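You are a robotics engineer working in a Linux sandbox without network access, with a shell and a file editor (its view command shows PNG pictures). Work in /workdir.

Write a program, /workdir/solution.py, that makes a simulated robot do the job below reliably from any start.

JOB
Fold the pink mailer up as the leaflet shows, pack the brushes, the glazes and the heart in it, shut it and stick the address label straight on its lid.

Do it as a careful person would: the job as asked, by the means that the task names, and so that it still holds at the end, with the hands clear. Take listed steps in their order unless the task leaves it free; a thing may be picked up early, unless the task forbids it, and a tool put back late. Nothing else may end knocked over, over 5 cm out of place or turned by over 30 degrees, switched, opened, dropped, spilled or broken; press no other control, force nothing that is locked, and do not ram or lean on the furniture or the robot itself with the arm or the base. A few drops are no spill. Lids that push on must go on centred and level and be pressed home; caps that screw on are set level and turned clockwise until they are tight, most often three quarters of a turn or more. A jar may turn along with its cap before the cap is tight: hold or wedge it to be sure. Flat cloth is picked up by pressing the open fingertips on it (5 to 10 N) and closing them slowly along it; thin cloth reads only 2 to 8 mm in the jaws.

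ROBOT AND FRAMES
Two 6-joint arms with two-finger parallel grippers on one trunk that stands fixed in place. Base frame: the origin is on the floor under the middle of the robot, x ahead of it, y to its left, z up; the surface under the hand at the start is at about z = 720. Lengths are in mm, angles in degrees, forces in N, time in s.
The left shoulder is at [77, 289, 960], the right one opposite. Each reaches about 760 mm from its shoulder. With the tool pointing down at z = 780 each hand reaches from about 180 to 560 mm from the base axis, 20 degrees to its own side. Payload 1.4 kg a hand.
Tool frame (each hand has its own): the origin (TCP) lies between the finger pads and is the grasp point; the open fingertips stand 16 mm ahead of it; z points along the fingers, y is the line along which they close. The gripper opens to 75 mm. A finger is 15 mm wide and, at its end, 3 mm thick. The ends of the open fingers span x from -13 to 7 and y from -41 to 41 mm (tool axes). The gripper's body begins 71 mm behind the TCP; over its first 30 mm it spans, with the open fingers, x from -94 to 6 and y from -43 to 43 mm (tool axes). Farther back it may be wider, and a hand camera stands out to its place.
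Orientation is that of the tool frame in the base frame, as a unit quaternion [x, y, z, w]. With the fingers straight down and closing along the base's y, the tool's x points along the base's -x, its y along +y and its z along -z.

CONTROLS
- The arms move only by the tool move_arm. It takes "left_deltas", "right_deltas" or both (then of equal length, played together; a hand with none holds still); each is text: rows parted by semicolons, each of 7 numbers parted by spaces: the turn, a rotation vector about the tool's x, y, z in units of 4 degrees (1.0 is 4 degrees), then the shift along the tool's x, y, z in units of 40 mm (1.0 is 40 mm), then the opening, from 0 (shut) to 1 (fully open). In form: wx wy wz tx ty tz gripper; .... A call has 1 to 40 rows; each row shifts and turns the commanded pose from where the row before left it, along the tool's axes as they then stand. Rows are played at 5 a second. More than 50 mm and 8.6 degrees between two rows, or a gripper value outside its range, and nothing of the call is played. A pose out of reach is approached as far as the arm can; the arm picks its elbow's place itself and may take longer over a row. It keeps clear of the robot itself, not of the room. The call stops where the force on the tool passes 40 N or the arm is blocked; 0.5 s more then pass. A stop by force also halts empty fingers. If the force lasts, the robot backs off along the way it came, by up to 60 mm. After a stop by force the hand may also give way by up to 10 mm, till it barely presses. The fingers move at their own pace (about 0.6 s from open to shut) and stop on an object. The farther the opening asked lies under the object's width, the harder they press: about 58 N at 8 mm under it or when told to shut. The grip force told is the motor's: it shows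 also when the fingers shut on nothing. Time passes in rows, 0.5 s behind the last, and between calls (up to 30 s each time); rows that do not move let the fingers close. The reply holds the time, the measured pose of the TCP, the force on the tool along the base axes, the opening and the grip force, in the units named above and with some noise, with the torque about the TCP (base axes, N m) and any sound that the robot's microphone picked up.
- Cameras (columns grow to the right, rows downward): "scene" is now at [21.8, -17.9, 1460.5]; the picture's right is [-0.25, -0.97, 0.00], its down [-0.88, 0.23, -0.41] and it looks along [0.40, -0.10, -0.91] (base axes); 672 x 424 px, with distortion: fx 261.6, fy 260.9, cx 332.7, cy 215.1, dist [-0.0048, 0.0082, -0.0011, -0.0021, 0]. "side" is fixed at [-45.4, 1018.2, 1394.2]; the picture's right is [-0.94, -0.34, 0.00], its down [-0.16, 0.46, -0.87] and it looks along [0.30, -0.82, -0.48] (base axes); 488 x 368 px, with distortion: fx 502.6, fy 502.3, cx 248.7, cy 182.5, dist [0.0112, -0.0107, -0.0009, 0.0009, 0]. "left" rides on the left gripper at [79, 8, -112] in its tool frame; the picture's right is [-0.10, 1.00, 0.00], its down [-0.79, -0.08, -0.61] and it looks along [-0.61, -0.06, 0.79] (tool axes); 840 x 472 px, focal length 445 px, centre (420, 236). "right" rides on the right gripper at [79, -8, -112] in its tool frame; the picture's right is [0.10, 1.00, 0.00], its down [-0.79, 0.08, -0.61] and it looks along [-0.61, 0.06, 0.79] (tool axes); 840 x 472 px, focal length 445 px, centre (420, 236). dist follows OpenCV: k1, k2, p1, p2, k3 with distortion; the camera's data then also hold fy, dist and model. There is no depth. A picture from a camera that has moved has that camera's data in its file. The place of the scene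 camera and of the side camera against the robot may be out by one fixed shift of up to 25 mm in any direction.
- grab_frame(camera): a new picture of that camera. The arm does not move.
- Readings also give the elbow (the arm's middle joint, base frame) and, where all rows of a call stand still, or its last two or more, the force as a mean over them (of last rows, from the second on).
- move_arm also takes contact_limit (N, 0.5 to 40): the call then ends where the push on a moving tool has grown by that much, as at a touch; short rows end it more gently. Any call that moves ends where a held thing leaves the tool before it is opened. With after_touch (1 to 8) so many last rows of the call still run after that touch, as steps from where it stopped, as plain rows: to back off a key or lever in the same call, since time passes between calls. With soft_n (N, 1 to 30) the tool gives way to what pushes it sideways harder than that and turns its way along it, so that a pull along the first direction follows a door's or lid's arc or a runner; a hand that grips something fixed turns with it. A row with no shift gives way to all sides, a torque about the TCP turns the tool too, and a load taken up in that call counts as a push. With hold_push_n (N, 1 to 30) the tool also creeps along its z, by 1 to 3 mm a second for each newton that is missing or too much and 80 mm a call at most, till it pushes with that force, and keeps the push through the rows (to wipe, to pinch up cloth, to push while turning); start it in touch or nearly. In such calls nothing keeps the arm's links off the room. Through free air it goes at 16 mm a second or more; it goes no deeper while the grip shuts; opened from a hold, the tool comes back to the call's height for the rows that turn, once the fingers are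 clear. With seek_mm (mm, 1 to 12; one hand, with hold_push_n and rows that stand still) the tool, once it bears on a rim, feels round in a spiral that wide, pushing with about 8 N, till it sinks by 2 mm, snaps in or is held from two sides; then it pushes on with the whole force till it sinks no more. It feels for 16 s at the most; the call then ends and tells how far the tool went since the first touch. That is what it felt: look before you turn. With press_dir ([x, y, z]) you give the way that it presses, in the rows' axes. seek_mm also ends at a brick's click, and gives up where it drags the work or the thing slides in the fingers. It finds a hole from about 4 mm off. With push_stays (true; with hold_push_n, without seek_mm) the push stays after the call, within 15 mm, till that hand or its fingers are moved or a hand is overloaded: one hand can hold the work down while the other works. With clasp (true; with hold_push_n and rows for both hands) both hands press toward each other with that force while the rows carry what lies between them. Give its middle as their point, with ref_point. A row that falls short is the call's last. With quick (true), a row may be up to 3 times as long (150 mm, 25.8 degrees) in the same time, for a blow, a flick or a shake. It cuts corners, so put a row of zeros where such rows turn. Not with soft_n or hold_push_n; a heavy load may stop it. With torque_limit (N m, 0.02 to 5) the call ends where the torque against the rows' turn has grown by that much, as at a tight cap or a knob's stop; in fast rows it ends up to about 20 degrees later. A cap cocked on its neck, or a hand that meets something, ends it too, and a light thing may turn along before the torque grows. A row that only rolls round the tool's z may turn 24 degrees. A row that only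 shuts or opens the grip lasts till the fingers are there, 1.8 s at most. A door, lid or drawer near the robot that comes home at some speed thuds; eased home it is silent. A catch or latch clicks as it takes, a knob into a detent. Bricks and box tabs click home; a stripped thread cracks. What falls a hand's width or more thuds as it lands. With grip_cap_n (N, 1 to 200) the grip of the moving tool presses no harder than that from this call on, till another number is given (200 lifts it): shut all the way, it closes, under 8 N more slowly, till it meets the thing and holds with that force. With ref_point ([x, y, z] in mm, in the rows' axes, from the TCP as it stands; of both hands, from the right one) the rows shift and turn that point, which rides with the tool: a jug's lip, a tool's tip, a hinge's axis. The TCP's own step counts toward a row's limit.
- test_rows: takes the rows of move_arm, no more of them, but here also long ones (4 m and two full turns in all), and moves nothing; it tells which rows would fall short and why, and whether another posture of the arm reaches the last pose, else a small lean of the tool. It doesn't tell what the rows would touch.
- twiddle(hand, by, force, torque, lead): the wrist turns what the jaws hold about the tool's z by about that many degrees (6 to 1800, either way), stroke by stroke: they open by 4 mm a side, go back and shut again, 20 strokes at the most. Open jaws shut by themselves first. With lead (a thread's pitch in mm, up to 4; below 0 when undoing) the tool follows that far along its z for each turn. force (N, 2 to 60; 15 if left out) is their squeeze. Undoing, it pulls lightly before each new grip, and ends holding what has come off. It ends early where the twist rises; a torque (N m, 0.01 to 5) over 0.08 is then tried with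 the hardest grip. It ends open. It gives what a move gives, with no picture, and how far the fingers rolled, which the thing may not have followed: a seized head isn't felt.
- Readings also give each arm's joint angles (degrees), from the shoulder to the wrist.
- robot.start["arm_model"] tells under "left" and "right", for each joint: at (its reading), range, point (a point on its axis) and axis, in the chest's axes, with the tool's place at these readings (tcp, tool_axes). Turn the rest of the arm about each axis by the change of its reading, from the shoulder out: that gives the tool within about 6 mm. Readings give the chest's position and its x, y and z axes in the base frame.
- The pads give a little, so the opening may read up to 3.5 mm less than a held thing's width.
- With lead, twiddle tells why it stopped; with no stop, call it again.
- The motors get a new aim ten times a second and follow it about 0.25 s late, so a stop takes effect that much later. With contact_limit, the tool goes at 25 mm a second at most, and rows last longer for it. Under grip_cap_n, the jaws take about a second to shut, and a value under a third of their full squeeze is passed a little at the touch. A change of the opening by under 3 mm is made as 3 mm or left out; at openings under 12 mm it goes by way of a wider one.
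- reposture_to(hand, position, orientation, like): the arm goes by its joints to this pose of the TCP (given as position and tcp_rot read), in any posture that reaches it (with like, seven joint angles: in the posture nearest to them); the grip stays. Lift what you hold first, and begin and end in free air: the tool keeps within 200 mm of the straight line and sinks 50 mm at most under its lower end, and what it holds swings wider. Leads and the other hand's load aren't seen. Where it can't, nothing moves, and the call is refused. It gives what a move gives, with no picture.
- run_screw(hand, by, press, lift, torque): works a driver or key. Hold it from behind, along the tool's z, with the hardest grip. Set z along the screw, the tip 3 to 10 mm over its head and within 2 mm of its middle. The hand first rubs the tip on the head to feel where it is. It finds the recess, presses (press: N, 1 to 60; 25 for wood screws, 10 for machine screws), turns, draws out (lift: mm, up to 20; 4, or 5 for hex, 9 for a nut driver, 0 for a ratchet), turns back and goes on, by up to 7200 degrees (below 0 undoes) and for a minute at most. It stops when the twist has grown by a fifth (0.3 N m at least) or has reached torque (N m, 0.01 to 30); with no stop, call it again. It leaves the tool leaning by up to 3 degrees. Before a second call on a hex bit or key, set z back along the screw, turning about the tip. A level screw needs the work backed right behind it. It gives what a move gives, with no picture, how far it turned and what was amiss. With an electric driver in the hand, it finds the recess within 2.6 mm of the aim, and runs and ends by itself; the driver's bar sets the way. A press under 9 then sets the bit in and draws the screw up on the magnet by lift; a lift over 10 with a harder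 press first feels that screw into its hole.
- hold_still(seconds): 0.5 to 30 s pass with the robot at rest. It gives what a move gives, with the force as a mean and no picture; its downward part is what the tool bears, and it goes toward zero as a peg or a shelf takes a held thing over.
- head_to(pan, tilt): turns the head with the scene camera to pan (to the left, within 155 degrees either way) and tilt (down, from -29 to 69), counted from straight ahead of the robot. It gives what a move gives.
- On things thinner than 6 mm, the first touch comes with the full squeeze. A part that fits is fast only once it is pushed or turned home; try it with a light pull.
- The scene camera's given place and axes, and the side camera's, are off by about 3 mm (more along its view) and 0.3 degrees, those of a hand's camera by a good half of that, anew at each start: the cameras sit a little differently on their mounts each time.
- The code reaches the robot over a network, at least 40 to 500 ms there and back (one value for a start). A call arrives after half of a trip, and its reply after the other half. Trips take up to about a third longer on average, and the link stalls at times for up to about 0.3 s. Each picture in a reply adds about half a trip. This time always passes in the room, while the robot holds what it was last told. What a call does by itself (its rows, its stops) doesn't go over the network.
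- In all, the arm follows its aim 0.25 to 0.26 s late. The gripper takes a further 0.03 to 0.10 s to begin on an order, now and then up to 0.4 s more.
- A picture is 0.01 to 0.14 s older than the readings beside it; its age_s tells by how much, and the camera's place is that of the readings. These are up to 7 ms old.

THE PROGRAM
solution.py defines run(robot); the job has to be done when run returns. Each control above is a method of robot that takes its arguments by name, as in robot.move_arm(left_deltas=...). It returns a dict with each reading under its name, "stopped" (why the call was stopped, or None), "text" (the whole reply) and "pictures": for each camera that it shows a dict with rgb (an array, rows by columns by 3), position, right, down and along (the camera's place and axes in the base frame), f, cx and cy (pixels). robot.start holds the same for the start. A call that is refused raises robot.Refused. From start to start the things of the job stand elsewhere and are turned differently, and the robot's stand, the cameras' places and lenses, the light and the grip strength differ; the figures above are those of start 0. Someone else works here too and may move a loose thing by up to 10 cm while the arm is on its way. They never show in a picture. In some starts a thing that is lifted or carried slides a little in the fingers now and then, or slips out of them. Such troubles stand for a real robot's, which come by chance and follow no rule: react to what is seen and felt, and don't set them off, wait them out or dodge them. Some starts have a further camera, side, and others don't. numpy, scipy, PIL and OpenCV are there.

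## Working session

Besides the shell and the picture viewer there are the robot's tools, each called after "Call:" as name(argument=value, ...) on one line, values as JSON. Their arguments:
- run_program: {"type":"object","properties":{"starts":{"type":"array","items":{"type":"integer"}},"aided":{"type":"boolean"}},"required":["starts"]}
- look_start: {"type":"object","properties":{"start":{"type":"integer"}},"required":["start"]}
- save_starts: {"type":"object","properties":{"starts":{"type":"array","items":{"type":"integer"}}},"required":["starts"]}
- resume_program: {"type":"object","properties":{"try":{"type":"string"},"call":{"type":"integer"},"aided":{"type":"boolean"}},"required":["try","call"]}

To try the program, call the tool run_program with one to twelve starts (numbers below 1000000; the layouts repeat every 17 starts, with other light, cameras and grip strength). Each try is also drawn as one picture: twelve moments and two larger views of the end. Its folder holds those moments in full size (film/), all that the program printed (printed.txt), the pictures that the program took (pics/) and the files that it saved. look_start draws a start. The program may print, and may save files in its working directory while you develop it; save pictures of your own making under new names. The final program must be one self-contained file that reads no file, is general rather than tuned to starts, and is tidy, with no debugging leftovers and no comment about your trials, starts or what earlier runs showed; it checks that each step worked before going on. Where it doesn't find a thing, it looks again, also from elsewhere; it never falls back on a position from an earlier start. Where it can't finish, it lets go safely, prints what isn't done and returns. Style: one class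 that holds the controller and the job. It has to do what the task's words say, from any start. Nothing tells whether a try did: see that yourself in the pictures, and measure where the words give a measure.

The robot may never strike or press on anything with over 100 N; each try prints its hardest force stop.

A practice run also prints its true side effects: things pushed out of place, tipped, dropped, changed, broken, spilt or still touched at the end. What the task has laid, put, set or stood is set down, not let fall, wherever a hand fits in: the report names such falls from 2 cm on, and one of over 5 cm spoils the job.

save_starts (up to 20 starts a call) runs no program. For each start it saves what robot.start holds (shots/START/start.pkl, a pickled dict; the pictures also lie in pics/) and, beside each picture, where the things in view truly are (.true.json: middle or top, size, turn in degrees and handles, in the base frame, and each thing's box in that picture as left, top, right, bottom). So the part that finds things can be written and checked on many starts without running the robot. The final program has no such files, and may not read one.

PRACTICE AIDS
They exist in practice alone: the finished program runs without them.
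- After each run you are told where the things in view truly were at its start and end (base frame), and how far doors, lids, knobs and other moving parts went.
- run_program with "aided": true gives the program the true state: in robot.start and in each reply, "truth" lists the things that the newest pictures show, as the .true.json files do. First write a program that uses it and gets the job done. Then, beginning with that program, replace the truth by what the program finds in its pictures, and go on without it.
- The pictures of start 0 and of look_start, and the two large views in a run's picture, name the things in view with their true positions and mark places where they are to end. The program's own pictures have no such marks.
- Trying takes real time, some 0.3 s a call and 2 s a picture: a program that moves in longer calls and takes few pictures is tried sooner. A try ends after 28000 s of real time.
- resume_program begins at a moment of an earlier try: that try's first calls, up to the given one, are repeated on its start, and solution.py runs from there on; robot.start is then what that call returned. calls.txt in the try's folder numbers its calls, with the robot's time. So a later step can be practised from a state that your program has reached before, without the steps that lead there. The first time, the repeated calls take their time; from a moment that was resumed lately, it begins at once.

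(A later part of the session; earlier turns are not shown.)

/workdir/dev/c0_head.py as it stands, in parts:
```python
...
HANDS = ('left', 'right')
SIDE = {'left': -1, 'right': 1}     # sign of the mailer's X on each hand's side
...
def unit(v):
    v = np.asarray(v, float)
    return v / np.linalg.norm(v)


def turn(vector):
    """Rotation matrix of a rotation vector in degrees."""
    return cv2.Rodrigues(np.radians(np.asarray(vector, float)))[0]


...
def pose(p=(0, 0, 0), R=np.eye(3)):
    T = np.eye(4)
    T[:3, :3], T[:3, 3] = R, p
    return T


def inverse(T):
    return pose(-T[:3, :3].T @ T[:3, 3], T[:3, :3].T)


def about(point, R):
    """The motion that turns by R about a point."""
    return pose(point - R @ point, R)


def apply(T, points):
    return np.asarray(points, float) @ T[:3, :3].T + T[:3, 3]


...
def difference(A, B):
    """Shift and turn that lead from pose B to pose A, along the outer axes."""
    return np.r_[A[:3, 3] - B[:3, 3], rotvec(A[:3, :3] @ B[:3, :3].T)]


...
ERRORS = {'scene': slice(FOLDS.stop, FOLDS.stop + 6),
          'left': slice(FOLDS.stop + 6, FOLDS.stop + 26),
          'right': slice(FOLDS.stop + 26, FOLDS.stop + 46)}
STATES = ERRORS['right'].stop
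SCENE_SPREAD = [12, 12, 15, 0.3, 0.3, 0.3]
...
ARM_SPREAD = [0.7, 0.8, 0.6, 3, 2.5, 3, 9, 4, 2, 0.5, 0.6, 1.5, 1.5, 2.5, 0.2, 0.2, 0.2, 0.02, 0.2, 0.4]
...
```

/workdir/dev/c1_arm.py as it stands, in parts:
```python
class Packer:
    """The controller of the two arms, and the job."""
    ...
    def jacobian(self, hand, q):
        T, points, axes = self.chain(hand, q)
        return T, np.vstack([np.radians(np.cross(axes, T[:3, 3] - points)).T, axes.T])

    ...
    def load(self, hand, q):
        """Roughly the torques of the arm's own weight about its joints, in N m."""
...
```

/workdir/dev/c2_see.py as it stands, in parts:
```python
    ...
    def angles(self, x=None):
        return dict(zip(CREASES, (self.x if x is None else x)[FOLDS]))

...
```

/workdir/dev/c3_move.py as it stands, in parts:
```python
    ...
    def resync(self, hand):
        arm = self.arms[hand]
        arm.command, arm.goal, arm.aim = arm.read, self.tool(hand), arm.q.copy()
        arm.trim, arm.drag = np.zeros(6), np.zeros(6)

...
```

Call:
run_program(starts=[8,22])

```text
start 8: the program ran to its end; ended at 146 s after 121 calls; force stops 0; side effects: none; picture: runs/011_start8/film.png
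truly, at the start (base frame, mm): pink mailer middle [375.0, -1.0, 721.0], turned -76.0 degrees; brushes middle [533.0, 399.0, 738.0], turned -58.0 degrees; pink mailer inside top [379.0, 0.0, 723.0], turned -76.0 degrees; glazes middle [471.0, 357.0, 739.0], turned -53.0 degrees; heart middle [419.0, 298.0, 738.0], turned -62.0 degrees; address label middle [413.0, -312.0, 795.0], turned -116.0 degrees; label feeder middle [453.0, -332.0, 757.0], turned -116.0 degrees; pink mailer left inner wall middle [326.0, 192.0, 721.0], turned to 0.0 degrees (shut 90.0, open 0.0); pink mailer left wall top middle [334.0, 159.0, 721.0], turned to -0.0 degrees (shut 90.0, open 0.0); pink mailer left outer wall middle [343.0, 125.0, 721.0], turned to -0.0 degrees (shut 90.0, open 0.0); pink mailer left back ear middle [432.0, 139.0, 721.0], turned to 0.0 degrees (shut 90.0, open 0.0); pink mailer left front ear middle [259.0, 94.0, 721.0], turned to -0.0 degrees (shut 90.0, open 0.0); goods board middle [471.0, 357.0, 725.0], turned -56.0 degrees; pink mailer right inner wall middle [425.0, -194.0, 721.0], turned to 0.0 degrees (shut 90.0, open 0.0); pink mailer right front ear middle [319.0, -140.0, 721.0], turned to -0.0 degrees (shut 90.0, open 0.0); pink mailer left lid wing middle [523.0, 151.0, 721.0], turned to 0.0 degrees (shut 90.0, open 0.0)
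truly, at the end (base frame, mm): pink mailer middle [375.0, -1.0, 721.0], turned -76.0 degrees; brushes middle [533.0, 399.0, 738.0], turned -58.0 degrees; pink mailer inside top [379.0, 0.0, 723.0], turned -76.0 degrees; glazes middle [471.0, 357.0, 739.0], turned -53.0 degrees; heart middle [419.0, 298.0, 738.0], turned -62.0 degrees; address label middle [413.0, -312.0, 795.0], turned -116.0 degrees; pink mailer right front ear middle [319.0, -140.0, 721.0], turned to -0.0 degrees (shut 90.0, open 0.0); pink mailer left inner wall middle [326.0, 192.0, 721.0], turned to 0.0 degrees (shut 90.0, open 0.0); pink mailer left wall top middle [334.0, 159.0, 721.0], turned to -0.0 degrees (shut 90.0, open 0.0); pink mailer left outer wall middle [343.0, 125.0, 721.0], turned to -0.0 degrees (shut 90.0, open 0.0); pink mailer right wall top middle [416.0, -161.0, 721.0], turned to -0.0 degrees (shut 90.0, open 0.0); pink mailer right outer wall middle [408.0, -127.0, 721.0], turned to -0.0 degrees (shut 90.0, open 0.0); pink mailer right inner wall middle [425.0, -194.0, 721.0], turned to 0.0 degrees (shut 90.0, open 0.0); pink mailer left front ear middle [259.0, 94.0, 721.0], turned to -0.0 degrees (shut 90.0, open 0.0); pink mailer front wall middle [288.0, -23.0, 721.0], turned to 0.0 degrees (shut 90.0, open 0.0); pink mailer left back ear middle [432.0, 139.0, 721.0], turned to 0.0 degrees (shut 90.0, open 0.0)
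truly, parts that move: pink mailer left inner wall turns from 90 (shut) to 0 (open) degrees: 0 at the start, 0 to 0 on the way, 0 at the end; pink mailer left wall top turns from 90 (shut) to 0 (open) degrees: -0 at the start, -0 to -0 on the way, -0 at the end; pink mailer left outer wall turns from 90 (shut) to 0 (open) degrees: -0 at the start, -0 to -0 on the way, -0 at the end; pink mailer left back ear turns from 90 (shut) to 0 (open) degrees: 0 at the start, 0 to 0 on the way, 0 at the end; pink mailer left front ear turns from 90 (shut) to 0 (open) degrees: -0 at the start, -0 to -0 on the way, -0 at the end; pink mailer right inner wall turns from 90 (shut) to 0 (open) degrees: 0 at the start, 0 to 0 on the way, 0 at the end; pink mailer right front ear turns from 90 (shut) to 0 (open) degrees: -0 at the start, -0 to -0 on the way, -0 at the end; pink mailer left lid wing turns from 90 (shut) to 0 (open) degrees: 0 at the start, 0 to 0 on the way, 0 at the end
left [ -0.    7.6 115.3  52.1  90.   -0. ] 35.891875058778645
right [  0.    7.5 115.3  52.1  90.    0. ] 35.87141389218752
left [12.8 21.9 94.1 39.2 87.  -6.5] 48.83529893193384
right [12.8 21.9 94.1 39.2 87.  -6.5] 48.82825096289027
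left [ 22.9  -8.4 127.4  43.3  72.  -44.3] 44.657251956670706
right [ 22.9  -8.4 127.4  43.4  72.  -44.2] 44.643304206817675

start 22: the program ran to its end; ended at 143 s after 121 calls; force stops 0; side effects: none; picture: runs/011_start22/film.png
truly, at the start (base frame, mm): pink mailer middle [440.0, -172.0, 721.0], turned -94.0 degrees; brushes middle [573.0, 357.0, 738.0], turned 55.0 degrees; pink mailer inside top [444.0, -172.0, 723.0], turned -94.0 degrees; glazes middle [636.0, 316.0, 739.0], turned 60.0 degrees; heart middle [711.0, 291.0, 738.0], turned 51.0 degrees; address label middle [547.0, -490.0, 795.0], turned -121.0 degrees; pink mailer front wall middle [350.0, -165.0, 721.0], turned to 0.0 degrees (shut 90.0, open 0.0); pink mailer left front ear middle [360.0, -44.0, 721.0], turned to -0.0 degrees (shut 90.0, open 0.0); pink mailer right front ear middle [342.0, -286.0, 721.0], turned to -0.0 degrees (shut 90.0, open 0.0); pink mailer left outer wall middle [449.0, -42.0, 721.0], turned to -0.0 degrees (shut 90.0, open 0.0); pink mailer left wall top middle [452.0, -7.0, 721.0], turned to -0.0 degrees (shut 90.0, open 0.0); pink mailer right outer wall middle [431.0, -301.0, 721.0], turned to -0.0 degrees (shut 90.0, open 0.0); pink mailer left inner wall middle [454.0, 27.0, 721.0], turned to 0.0 degrees (shut 90.0, open 0.0); pink mailer back wall middle [530.0, -178.0, 721.0], turned to -0.0 degrees (shut 90.0, open 0.0); pink mailer right wall top middle [428.0, -336.0, 721.0], turned to 0.0 degrees (shut 90.0, open 0.0); pink mailer left back ear middle [537.0, -57.0, 721.0], turned to 0.0 degrees (shut 90.0, open 0.0)
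truly, at the end (base frame, mm): pink mailer middle [440.0, -172.0, 721.0], turned -94.0 degrees; brushes middle [573.0, 357.0, 738.0], turned 55.0 degrees; pink mailer inside top [444.0, -172.0, 723.0], turned -94.0 degrees; glazes middle [636.0, 316.0, 739.0], turned 60.0 degrees; heart middle [711.0, 291.0, 738.0], turned 51.0 degrees; address label middle [547.0, -490.0, 795.0], turned -121.0 degrees; pink mailer front wall middle [350.0, -165.0, 721.0], turned to 0.0 degrees (shut 90.0, open 0.0); pink mailer right front ear middle [342.0, -286.0, 721.0], turned to -0.0 degrees (shut 90.0, open 0.0); pink mailer left front ear middle [360.0, -44.0, 721.0], turned to -0.0 degrees (shut 90.0, open 0.0); pink mailer right outer wall middle [431.0, -301.0, 721.0], turned to -0.0 degrees (shut 90.0, open 0.0); pink mailer left outer wall middle [449.0, -42.0, 721.0], turned to -0.0 degrees (shut 90.0, open 0.0); pink mailer right wall top middle [428.0, -336.0, 721.0], turned to 0.0 degrees (shut 90.0, open 0.0); pink mailer back wall middle [530.0, -178.0, 721.0], turned to -0.0 degrees (shut 90.0, open 0.0); pink mailer left wall top middle [452.0, -7.0, 721.0], turned to -0.0 degrees (shut 90.0, open 0.0); pink mailer right inner wall middle [426.0, -370.0, 721.0], turned to 0.0 degrees (shut 90.0, open 0.0); pink mailer left inner wall middle [454.0, 27.0, 721.0], turned to 0.0 degrees (shut 90.0, open 0.0)
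truly, parts that move: pink mailer front wall turns from 90 (shut) to 0 (open) degrees: 0 at the start, 0 to 0 on the way, 0 at the end; pink mailer left front ear turns from 90 (shut) to 0 (open) degrees: -0 at the start, -0 to -0 on the way, -0 at the end; pink mailer right front ear turns from 90 (shut) to 0 (open) degrees: -0 at the start, -0 to -0 on the way, -0 at the end; pink mailer left outer wall turns from 90 (shut) to 0 (open) degrees: -0 at the start, -0 to -0 on the way, -0 at the end; pink mailer left wall top turns from 90 (shut) to 0 (open) degrees: -0 at the start, -0 to -0 on the way, -0 at the end; pink mailer right outer wall turns from 90 (shut) to 0 (open) degrees: -0 at the start, -0 to -0 on the way, -0 at the end; pink mailer left inner wall turns from 90 (shut) to 0 (open) degrees: 0 at the start, 0 to 0 on the way, 0 at the end; pink mailer back wall turns from 90 (shut) to 0 (open) degrees: -0 at the start, -0 to -0 on the way, -0 at the end
left [ -0.    7.5 115.3  52.2  90.   -0. ] 35.829749359272775
right [  0.    7.5 115.3  52.1  90.    0. ] 35.85142220499621
left [12.8 21.9 94.  39.2 87.  -6.5] 48.77862387614271
right [12.8 21.9 94.1 39.2 87.  -6.5] 48.8094558664861
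left [ 22.9  -8.4 127.4  43.4  72.  -44.3] 44.58379415868348
right [ 23.   -8.4 127.4  43.4  72.  -44.2] 44.62741426290363
```

```bash
cd /workdir/dev; cat > t11.py <<'EOF'
import pickle,json,glob,sys
src=''.join(open(f).read() for f in sorted(glob.glob('c[0-9]_*.py'))); exec(src)
np.set_printoptions(precision=2,suppress=True,linewidth=170)
st=pickle.load(open('../shots/8/start.pkl','rb'))
j=Packer(SimpleNamespace(start=st))
img=np.full((4*200,6*260,3),255,np.uint8); r=0
for run in ('011_start8','011_start22'):
    L=pickle.load(open(f'../runs/{run}/fr.pkl','rb'))
    for h in HANDS:
        D=[l for l in L if l[0]==h]
        C=np.array([l[1] for l in D]); Q=np.array([l[2] for l in D]); n=np.array([l[6] for l in D])
        tau=np.array([j.jacobian(h,l[2])[1].T@np.r_[np.array(l[3])/1000/np.radians(1),l[4]] for l in D])
        E=C-Q; dC=np.diff(C,axis=0,prepend=C[:1]); dQ=np.diff(Q,axis=0,prepend=Q[:1])
        K=[];res=[]
        for k in range(6):
            A=np.c_[np.radians(E[:,k]),np.ones(len(E))]; w=np.linalg.lstsq(A,tau[:,k],rcond=None)[0]; K.append(w[0]); res.append((A@w-tau[:,k]).std())
            for i in range(len(E)):
                col={1:(255,0,0),4:(0,0,255),8:(0,160,0),24:(0,0,0)}[n[i]]
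                cv2.circle(img,(int(k*260+130+np.clip(dQ[i,k],-2.5,2.5)*50),int(r*200+100-E[i,k]*80)),2,col,-1)
            cv2.line(img,(k*260,r*200+100),(k*260+255,r*200+100),(150,150,150)); cv2.line(img,(k*260+130,r*200+20),(k*260+130,r*200+180),(150,150,150))
        print(run,h,'K',np.array(K),'res',np.array(res)); r+=1
from PIL import Image; Image.fromarray(img).save('/tmp/m.png')
EOF
python3 t11.py
```

```text
011_start8 left K [-27.95   0.75 -50.99  10.75  -0.43  -3.3 ] res [0.18 0.26 0.4  0.34 0.11 0.04]
011_start8 right K [-12.9   -2.46 -59.3   -5.98  -2.63  -1.93] res [0.18 0.24 0.4  0.35 0.09 0.04]
011_start22 left K [-17.78  -0.13 -39.3   -9.17  -4.81  -1.16] res [0.17 0.24 0.46 0.34 0.1  0.04]
011_start22 right K [-19.93  -2.07 -29.34  -6.04  -5.1   -1.23] res [0.19 0.25 0.48 0.35 0.11 0.04]
```

View /tmp/m.png

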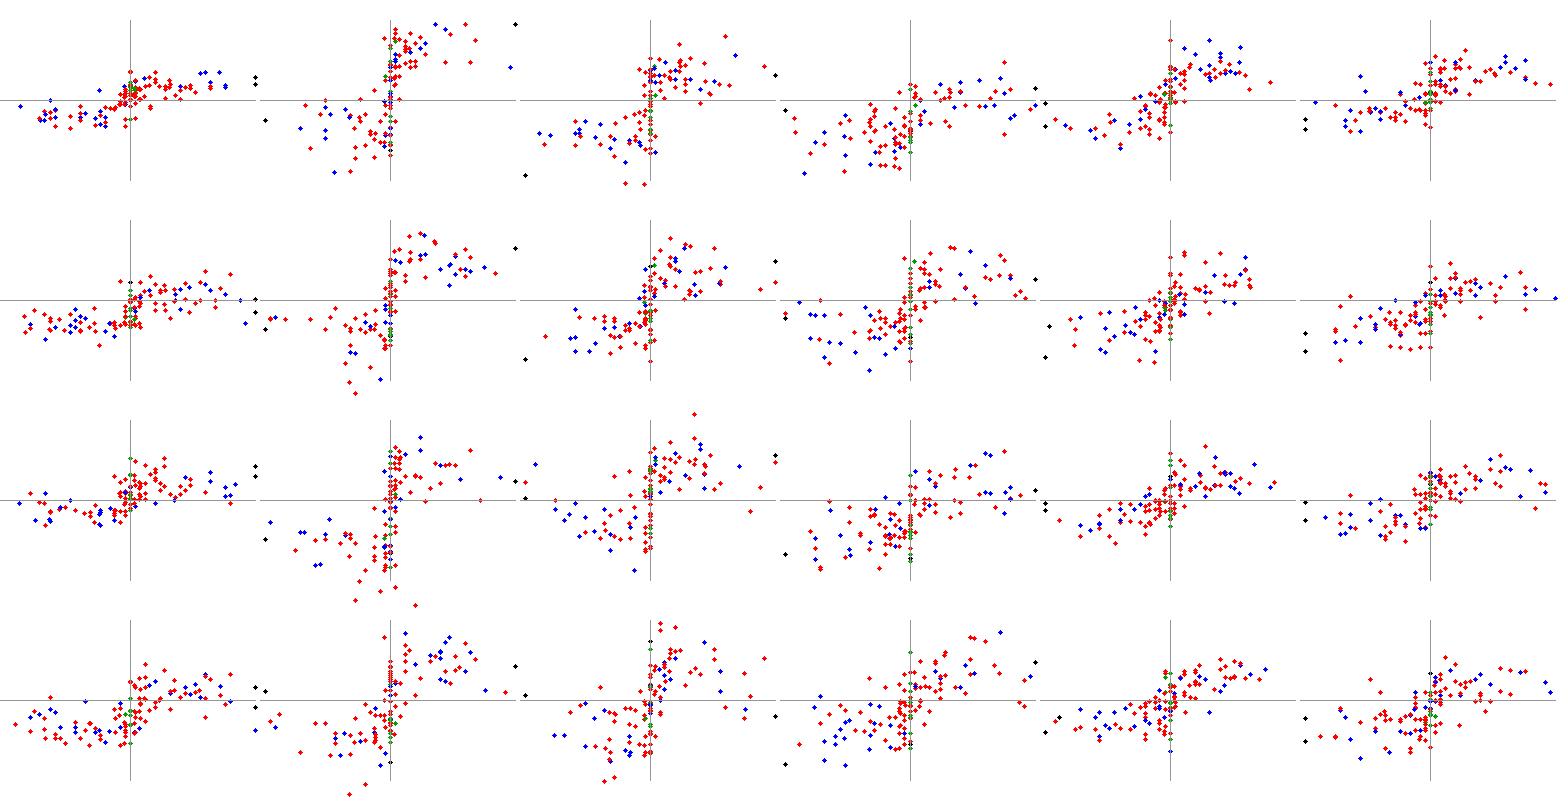

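```bash
cd /workdir/dev; cat > t11.py <<'EOF'
import pickle,json,glob,sys
src=''.join(open(f).read() for f in sorted(glob.glob('c[0-9]_*.py'))); exec(src)
np.set_printoptions(precision=2,suppress=True,linewidth=170)
st=pickle.load(open('../shots/8/start.pkl','rb'))
j=Packer(SimpleNamespace(start=st))
for run in ('011_start8','011_start22'):
    L=pickle.load(open(f'../runs/{run}/fr.pkl','rb'))
    for h in HANDS:
        D=[l for l in L if l[0]==h]
        C=np.array([l[1] for l in D]); Q=np.array([l[2] for l in D]); n=np.array([l[6] for l in D])
        E=C-Q; dC=np.diff(C,axis=0,prepend=C[:1]); dQ=np.diff(Q,axis=0,prepend=Q[:1]); seg=np.cumsum(n==24)-1
        out=[]
        for k in range(6):
            m=(np.abs(dQ[:,k])>0.35)&(n<8)
            A=np.c_[np.sign(dQ[:,k]),seg==0,seg==1,seg==2,dQ[:,k]]
            w=np.linalg.lstsq(A[m],E[m,k],rcond=None)[0]; out.append([*w,(A@w-E[:,k])[m].std()])
        print(run,h); print(np.array(out).T)
        print('still',dQ[n==8].round(2)[:3].tolist())
print(D[5])
print(st['left_position'],st['left_tcp_rot'],st['left_joint angles'])
EOF
python3 t11.py
```

```text
011_start8 left
[[ 0.15  0.47  0.45  0.18  0.28  0.2 ]
 [-0.01  0.09 -0.08 -0.2   0.04  0.08]
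 [-0.02  0.01 -0.12 -0.14  0.12  0.11]
 [ 0.    0.25 -0.08 -0.37  0.03  0.09]
 [ 0.03  0.03 -0.05  0.04  0.05  0.02]
 [ 0.1   0.2   0.18  0.19  0.15  0.14]]
still [[0.0, 0.1, 0.1, 0.0, 0.0, 0.0], [0.0, 0.0, 0.1, 0.0, 0.0, 0.0], [0.0, 0.0, 0.0, 0.0, 0.0, 0.0]]
011_start8 right
[[ 0.2   0.67  0.41  0.35  0.14  0.23]
 [-0.08  0.08 -0.05 -0.02 -0.04 -0.11]
 [-0.11 -0.04  0.03 -0.17 -0.04 -0.01]
 [-0.2   0.05 -0.06  0.03 -0.13 -0.15]
 [-0.02 -0.18 -0.05 -0.03  0.13 -0.  ]
 [ 0.12  0.2   0.18  0.19  0.17  0.15]]
still [[0.0, 0.0, -0.1, 0.0, 0.0, 0.0], [0.0, 0.0, 0.0, 0.0, -0.1, 0.0], [-0.1, 0.0, 0.0, 0.0, 0.0, 0.0]]
011_start22 left
[[ 0.26  0.55  0.47  0.21  0.14  0.24]
 [ 0.02 -0.08  0.02 -0.14  0.04 -0.08]
 [ 0.03 -0.26  0.19 -0.16  0.01 -0.01]
 [-0.01 -0.11  0.1  -0.15 -0.02  0.01]
 [-0.09 -0.09 -0.15  0.07  0.09  0.  ]
 [ 0.12  0.21  0.23  0.23  0.14  0.15]]
still [[0.0, 0.0, 0.0, 0.0, 0.0, 0.0], [0.0, 0.0, 0.1, 0.0, 0.0, 0.0], [0.0, 0.1, 0.0, 0.0, -0.1, 0.0]]
011_start22 right
[[ 0.29  0.63  0.6   0.27  0.15  0.21]
 [-0.11 -0.12  0.05  0.    0.06 -0.09]
 [-0.14 -0.03  0.05 -0.02 -0.01 -0.07]
 [-0.17  0.09 -0.09  0.02 -0.01 -0.07]
 [-0.07 -0.14 -0.21  0.04  0.11  0.02]
 [ 0.15  0.23  0.26  0.24  0.13  0.19]]
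still [[0.0, 0.0, 0.0, 0.0, 0.0, 0.0], [0.0, 0.0, -0.1, 0.0, 0.0, 0.0], [0.0, 0.0, 0.0, 0.0, 0.0, 0.0]]
('right', array([ -1.57,   4.4 , 117.9 ,  53.33,  92.29,   1.26]), array([ -1.6,   4.7, 118. ,  52.6,  92. ,   1. ]), [2.5, 1.1, -0.1], [-0.01, -0.03, 0.0], 12.3, 1)
[319.2, 231.2, 1009.9] [0.0, 1.0, -0.004, 0.001] [12.5, 8.6, 0.0, 88.6, 82.7, 89.5, 12.5]
```

```bash
cd /workdir/dev; cat > t12.py <<'EOF'
import pickle,json,glob,sys
src=''.join(open(f).read() for f in sorted(glob.glob('c[0-9]_*.py'))); exec(src)
np.set_printoptions(precision=2,suppress=True,linewidth=170)
L=pickle.load(open(f'../runs/011_start22/fr.pkl','rb'))
D=[l for l in L if l[0]=='right']
C=np.array([l[1] for l in D]); Q=np.array([l[2] for l in D]); n=np.array([l[6] for l in D])
E=C-Q; dQ=np.diff(Q,axis=0,prepend=Q[:1]); dC=np.diff(C,axis=0,prepend=C[:1])
for i in range(1,26): print(n[i],' | '.join('%5.2f %5.1f %5.2f'%(dC[i,k],dQ[i,k],E[i,k]) for k in range(5)))
m=(n<8)
R=[]
for k in range(6):
    mm=m&(np.abs(dQ[:,k])>0.3)
    A=np.c_[np.sign(dQ[:,k]),np.ones(len(E)),dC]
    w=np.linalg.lstsq(A[mm],E[mm,k],rcond=None)[0]; r=np.where(mm,A@w-E[:,k],np.nan); R.append(r)
    print(k,w,np.nanstd(r).round(2),'lag1',(np.nanmean(r[1:]*r[:-1])/np.nanvar(r)).round(2))
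EOF
python3 t12.py
```

```text
1  1.64   1.6  0.26 | -0.45  -0.7 -0.53 |  0.25   0.4  0.58 | -2.20  -2.2 -0.55 |  1.27   1.0  0.38
4 -1.97  -1.6 -0.12 | -1.05  -1.1 -0.49 |  1.18   1.4  0.35 | -0.44  -0.7 -0.29 | -0.45  -0.2  0.12
1  0.13   0.0  0.02 | -0.32  -0.3 -0.50 | -0.18   0.1  0.07 |  1.34   0.9  0.16 | -0.02   0.0  0.10
1  0.14   0.2 -0.05 |  0.35   0.0 -0.15 | -0.10   0.0 -0.03 |  0.40   0.4  0.15 | -0.23   0.0 -0.13
1 -1.52  -1.6  0.03 | -1.65  -1.5 -0.30 |  1.43   1.5 -0.10 |  2.08   1.5  0.73 |  1.71   1.3  0.29
4 -0.95  -0.9 -0.02 |  1.63   1.1  0.23 |  0.75   0.4  0.26 |  1.96   2.4  0.29 | -2.20  -1.8 -0.11
1  1.41   1.3  0.10 |  1.22   1.1  0.35 | -0.68   0.0 -0.42 | -1.45  -1.0 -0.16 |  0.51   0.3  0.10
1  0.49   0.3  0.29 | -0.18   0.1  0.07 | -0.88  -0.8 -0.50 | -0.90  -0.8 -0.26 | -0.37  -0.3  0.03
1  2.03   2.0  0.31 |  0.79   0.6  0.27 |  1.02   0.1  0.42 | -1.03  -0.9 -0.39 |  0.15   0.0  0.18
4  0.57   0.8  0.08 | -1.96  -1.0 -0.69 | -1.46  -0.9 -0.14 | -0.32  -0.4 -0.31 |  0.71   0.6  0.30
1 -1.37  -0.9 -0.39 | -0.11  -0.3 -0.50 | -0.83  -0.7 -0.27 | -0.20   0.0 -0.52 | -0.70  -0.3 -0.10
1 -0.03  -0.1 -0.31 |  0.52  -0.1  0.11 | -0.49  -0.1 -0.66 |  0.22  -0.1 -0.20 | -0.35  -0.2 -0.25
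8  0.00   0.0 -0.31 |  0.00   0.0  0.11 |  0.00   0.0 -0.66 |  0.00   0.0 -0.20 |  0.00   0.0 -0.25
1  2.15   1.9 -0.06 | -0.13   0.0 -0.02 | -1.03  -1.1 -0.59 |  1.90   1.2  0.50 | -1.89  -1.8 -0.34
4 -0.19  -0.2 -0.05 |  1.37   0.8  0.55 |  0.41   0.0 -0.17 | -1.36  -0.8 -0.06 |  0.03  -0.2 -0.11
1 -1.00  -0.6 -0.45 | -0.00   0.5  0.05 | -0.79  -0.8 -0.16 | -0.01   0.0 -0.07 |  1.49   1.1  0.28
1 -0.06  -0.1 -0.41 | -0.20   0.0 -0.15 |  0.70   0.3  0.24 |  0.09  -0.1  0.12 |  0.34   0.3  0.32
1 -2.20  -2.3 -0.31 | -1.34  -0.8 -0.69 |  0.52   0.4  0.35 | -0.58  -0.1 -0.36 |  1.45   1.3  0.48
4 -1.91  -2.0 -0.21 |  2.20   1.0  0.51 |  0.25   0.3  0.31 |  1.52   1.0  0.16 | -0.29   0.1  0.08
1  0.10   0.1 -0.21 | -0.19   0.0  0.33 | -0.74   0.0 -0.43 |  0.13   0.1  0.19 | -0.80  -0.5 -0.22
1  1.12   0.8  0.11 |  0.09   0.2  0.21 |  0.33  -0.2  0.10 | -0.07   0.2 -0.08 |  0.24   0.1 -0.08
1 -0.64  -0.3 -0.23 | -2.19  -0.8 -1.18 |  1.30   0.5  0.91 |  0.43   0.2  0.16 |  0.35   0.1  0.17
4 -0.80  -0.5 -0.53 |  0.05  -0.6 -0.52 | -0.48   0.3  0.13 |  1.47   1.3  0.33 | -1.21  -0.7 -0.34
1  0.12  -0.1 -0.31 |  0.24   0.0 -0.29 | -0.47  -0.1 -0.24 | -0.14   0.2 -0.02 | -0.09  -0.1 -0.33
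1  0.92   0.6  0.01 |  0.49   0.0  0.20 | -0.38  -0.3 -0.33 | -0.60  -0.2 -0.42 |  0.33   0.1 -0.10
0 [ 0.21 -0.13 -0.01 -0.   -0.   -0.    0.01 -0.01] 0.16 lag1 0.48
1 [ 0.4  -0.01  0.01  0.07 -0.03  0.03 -0.01  0.04] 0.24 lag1 0.04
2 [ 0.33 -0.03  0.01 -0.03  0.07 -0.02  0.02 -0.04] 0.27 lag1 0.31
3 [ 0.11  0.03 -0.01 -0.04 -0.02  0.15  0.01 -0.03] 0.21 lag1 0.26
4 [ 0.07 -0.   -0.02  0.01 -0.01 -0.01  0.14 -0.02] 0.12 lag1 0.26
5 [ 0.07 -0.07 -0.   -0.    0.03 -0.02  0.    0.12] 0.19 lag1 0.24
```

```bash
cd /workdir/dev; mkdir -p old; cp c1_arm.py c3_move.py old/
cat > c1_arm.py <<'EOF'


class Packer:
    """The controller of the two arms, and the job."""

    def __init__(self, robot):
        self.robot = robot
        self.random = np.random.default_rng(0)
        self.things = {}
        self.arms = {hand: self.read_model(robot.start, hand) for hand in HANDS}
        self.take(robot.start)
        self.x = np.zeros(STATES)
        spread = np.zeros(STATES)
        spread[ERRORS['scene']] = SCENE_SPREAD
        for hand in HANDS:
            spread[ERRORS[hand]] = ARM_SPREAD
        self.P = np.diag(np.maximum(spread, 0.01) ** 2)
        for hand, arm in self.arms.items():
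            arm.grip = min(1.0, arm.opening / 75)
            self.resync(hand)

    # ------------------------------------------------------------ kinematics

    @staticmethod
    def read_model(start, hand):
        """The arm's measures, from its joints as they stand when all of them read zero."""
        model, used = start['arm_model'][hand], [0, 1, 3, 4, 5, 6]
        T, p = pose(start['chest position']), []
        for i in used:
            p.append(apply(T, model['point'][i]))
            T = T @ about(np.array(model['point'][i]), turn(unit(model['axis'][i]) * -model['at'][i]))
        tcp, fore = apply(T, model['tcp']), p[3] - p[2]
        return SimpleNamespace(
            limits=np.array(model['range'])[used], base=np.r_[p[0][:2], p[1][2]],
            links=np.array([p[1][0] - p[0][0], p[2][2] - p[1][2], np.linalg.norm(fore), p[5][2] - p[3][2]]),
            bend=np.arctan2(-fore[0], fore[2]), wrist=np.array([p[5][0] - tcp[0], 0, -abs(tcp[1] - p[4][1])]),
            q=None, way=np.zeros(6), cargo=np.zeros((0, 4)))

    def take(self, reply):
        """Keeps the readings of a reply."""
        self.reply = reply
        for hand, arm in self.arms.items():
            q = np.array(reply[hand + '_joint angles'])[[0, 1, 3, 4, 5, 6]]
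            if arm.q is not None:
                arm.way = np.where(np.abs(q - arm.q) > 0.25, np.sign(q - arm.q), arm.way)
            arm.q = q
            arm.read = pose(reply[hand + '_position'], Rotation.from_quat(reply[hand + '_tcp_rot']).as_matrix())
            arm.opening = reply[hand + '_opening']
            arm.force = np.array(reply[hand + '_contact_force'])

    def chain(self, hand, q):
        """The tool's pose and the joints' places and axes, for one or many sets of joint angles."""
        arm, s = self.arms[hand], SIDE[hand]
        a = np.moveaxis(np.radians(q), -1, 0)[..., None]
        up, sin, cos = np.array([0, 0, 1.0]), np.sin(a), np.cos(a)
        out, side = cos[0] * [1, 0, 0] + sin[0] * [0, s, 0], cos[0] * [0, s, 0] - sin[0] * [1, 0, 0]
        points = [arm.base + 0 * out, arm.base + arm.links[0] * out]
        for length, pitch in zip(arm.links[1:], (a[1], a[1] + a[2] - arm.bend, a[1] + a[2] + a[3])):
            link, across = np.sin(pitch) * out + np.cos(pitch) * up, np.cos(pitch) * out - np.sin(pitch) * up
            points.append(points[-1] + length * link)
        z = sin[4] * link + cos[4] * side
        x = cos[5] * across - sin[5] * (cos[4] * link - sin[4] * side)
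        T = np.zeros(z.shape[:-1] + (4, 4))
        T[..., :3, :3] = np.stack([x, np.cross(z, x), z], -1)
        T[..., :3, 3], T[..., 3, 3] = points[-1] - T[..., :3, :3] @ arm.wrist, 1
        return T, np.stack(points + points[-1:], -2), s * np.stack([up + 0 * z, side, side, side, across, z], -2)

    def solve(self, hand, T):
        """Joint angles for one or many poses, and how many degrees are left to the nearest limit."""
        arm, mirror = self.arms[hand], np.array([1, SIDE[hand], 1])
        w = (T[..., :3, 3] + T[..., :3, :3] @ arm.wrist - arm.base) * mirror
        q1 = np.arctan2(w[..., 1], w[..., 0])
        (xo, xs, xu), (zo, zs, zu) = [
            (v[..., 0] * np.cos(q1) + v[..., 1] * np.sin(q1), v[..., 1] * np.cos(q1) - v[..., 0] * np.sin(q1), v[..., 2])
            for v in (T[..., :3, 0] * mirror, T[..., :3, 2] * mirror)]
        q5, pitch = np.arccos(np.clip(zs, -1, 1)), np.arctan2(zo, zu) % (2 * np.pi)
        sin, cos = np.sin(pitch), np.cos(pitch)
        q6 = np.arctan2(xs * np.sin(q5) - (xo * sin + xu * cos) * zs, xo * cos - xu * sin)
        offset, upper, fore, last = arm.links
        r, h = np.hypot(w[..., 0], w[..., 1]) - offset - last * sin, w[..., 2] - last * cos
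        span = (r * r + h * h - upper ** 2 - fore ** 2) / (2 * upper * fore)
        elbow = np.arccos(np.clip(span, -1, 1))
        q2 = np.arctan2(r, h) - np.arctan2(fore * np.sin(elbow), upper + fore * np.cos(elbow))
        q = np.degrees(np.stack([q1, q2, elbow + arm.bend, pitch - q2 - elbow - arm.bend, q5, q6], -1))
        margin = np.minimum(q - arm.limits[:, 0], arm.limits[:, 1] - q).min(-1)
        return q, np.minimum(margin, (0.97 - span) * 100)

    def load(self, hand, q):
        """Roughly the torques of the arm's own weight about its joints, in N m."""
        T, p, axes = self.chain(hand, q)
        torque = np.zeros(6)
        for centre, mass, last in (((p[1] + p[2]) / 2, 1.4, 2), ((p[2] + p[3]) / 2, 1.0, 3),
                                   (p[4] - 40 * SIDE[hand] * axes[4], 0.8, 4), (apply(T, [-44, 0, -100]), 0.7, 6)):
            moment = np.cross(centre - p[:last], [0, 0, -0.00981 * mass])
            torque[:last] += (moment * axes[:last]).sum(1)
        return torque - [0, 10, 5, 0.5, 0, 0]

    def flaws(self, hand, errors, load, way=0.0):
        """How the arm's base truly stands, and what the joints truly have beyond their readings."""
        sag = load * [0, 0.035 + errors[17], 0, 0.7 + errors[18], 0.4 + errors[19], 0]
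        play = way * np.array([0.11, 0.03, 0, 0.01, 0.05, 0.04])
        tilt = turn([errors[9] - 0.35 * SIDE[hand], errors[10] - 1.0, 0])
        return pose(errors[6:9]) @ about(self.arms[hand].base - [0, 0, 41], tilt), errors[:6] + sag - play

    def offset(self, hand, q, errors=None, way=0.0, load=None):
        """The motion that leads from where the tool is read to where it truly is."""
        base, more = self.flaws(hand, self.x[ERRORS[hand]] if errors is None else errors,
                                self.load(hand, q) if load is None else load, way)
        true, read = self.chain(hand, np.array([q + more, q]))[0]
        return base @ true @ inverse(read)

    def tool(self, hand):
        """The best estimate of where the tool truly is."""
        arm = self.arms[hand]
        return self.offset(hand, arm.q, way=arm.way) @ arm.read

    def joints_for(self, hand, goal):
        """Joint readings at which the tool truly is at the goal, and the margin to the limits."""
        errors = self.x[ERRORS[hand]]
        q, margin = self.solve(hand, inverse(self.flaws(hand, errors, np.zeros(6))[0]) @ goal)
        q = q - self.flaws(hand, errors, self.load(hand, q - errors[:6]))[1]
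        return q, self.solve(hand, self.chain(hand, q)[0])[1] if margin > -3 else margin
EOF
cat > t13.py <<'EOF'
import pickle,json,glob,sys,time
src=''.join(open(f).read() for f in ('c0_head.py','c1_arm.py')); exec(src)
Packer.resync=lambda s,h:None
np.set_printoptions(precision=2,suppress=True,linewidth=170)
for s in (0,3,8,11):
    st=pickle.load(open(f'../shots/{s}/start.pkl','rb')); j=Packer(SimpleNamespace(start=st))
    for h in HANDS:
        a=j.arms[h]; T=j.chain(h,a.q)[0]; print(a.base,a.links,a.wrist,difference(T,a.read),np.abs(j.solve(h,T)[0]-a.q).max().round(3), j.solve(h,T)[1].round(1))
q=np.array([20,30,100,30,70,50.]); T=j.offset('left',q)@j.chain('left',q)[0]; print(j.joints_for('left',T))
t=time.time(); [j.joints_for('left',T) for _ in range(100)]; print(time.time()-t)
EOF
python3 t13.py
```

```text
[ 59.9 300.  960. ] [ 20.   263.96 252.29  74.06] [ -44.      0.   -166.32] [-0.09  0.19 -0.29  0.11  0.01  0.07] 0.0 18.8
[  59.9 -300.   960. ] [ 19.96 263.99 252.29  74.  ] [ -44.05    0.   -166.23] [ 0.16 -0.11  0.41 -0.01 -0.05 -0.12] 0.0 17.4
[ 60.1 300.1 960. ] [ 19.95 263.97 252.29  74.04] [ -43.98    0.   -166.3 ] [-0.19  0.44 -0.22  0.15  0.18  0.01] 0.0 14.7
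[  60.1 -299.9  960. ] [ 20.06 264.01 252.22  74.03] [ -43.99    0.   -166.32] [ 0.12  0.25 -0.1  -0.02 -0.01  0.09] 0.0 19.6
[ 59.9 299.9 960.2] [ 19.99 264.05 252.24  73.89] [ -43.99    0.   -166.31] [-0.48  0.08 -0.06 -0.05  0.13 -0.  ] 0.0 5.3
[  59.9 -300.1  960.2] [ 20.04 263.96 252.24  73.99] [ -43.99    0.   -166.38] [ 0.05  0.29  0.27  0.02 -0.07  0.04] 0.0 17.8
[ 60.  300.1 959.9] [ 20.01 264.03 252.23  74.01] [ -43.97    0.   -166.27] [-0.06  0.33 -0.05 -0.01  0.04  0.01] 0.0 14.4
[  60.  -299.9  959.9] [ 19.96 263.99 252.14  74.07] [ -43.99    0.   -166.27] [-0.17  0.15 -0.14 -0.03 -0.01  0.09] 0.0 16.8
(array([ 20.,  30., 100.,  30.,  70.,  50.]), np.float64(57.99683681806421))
0.04323744773864746
```

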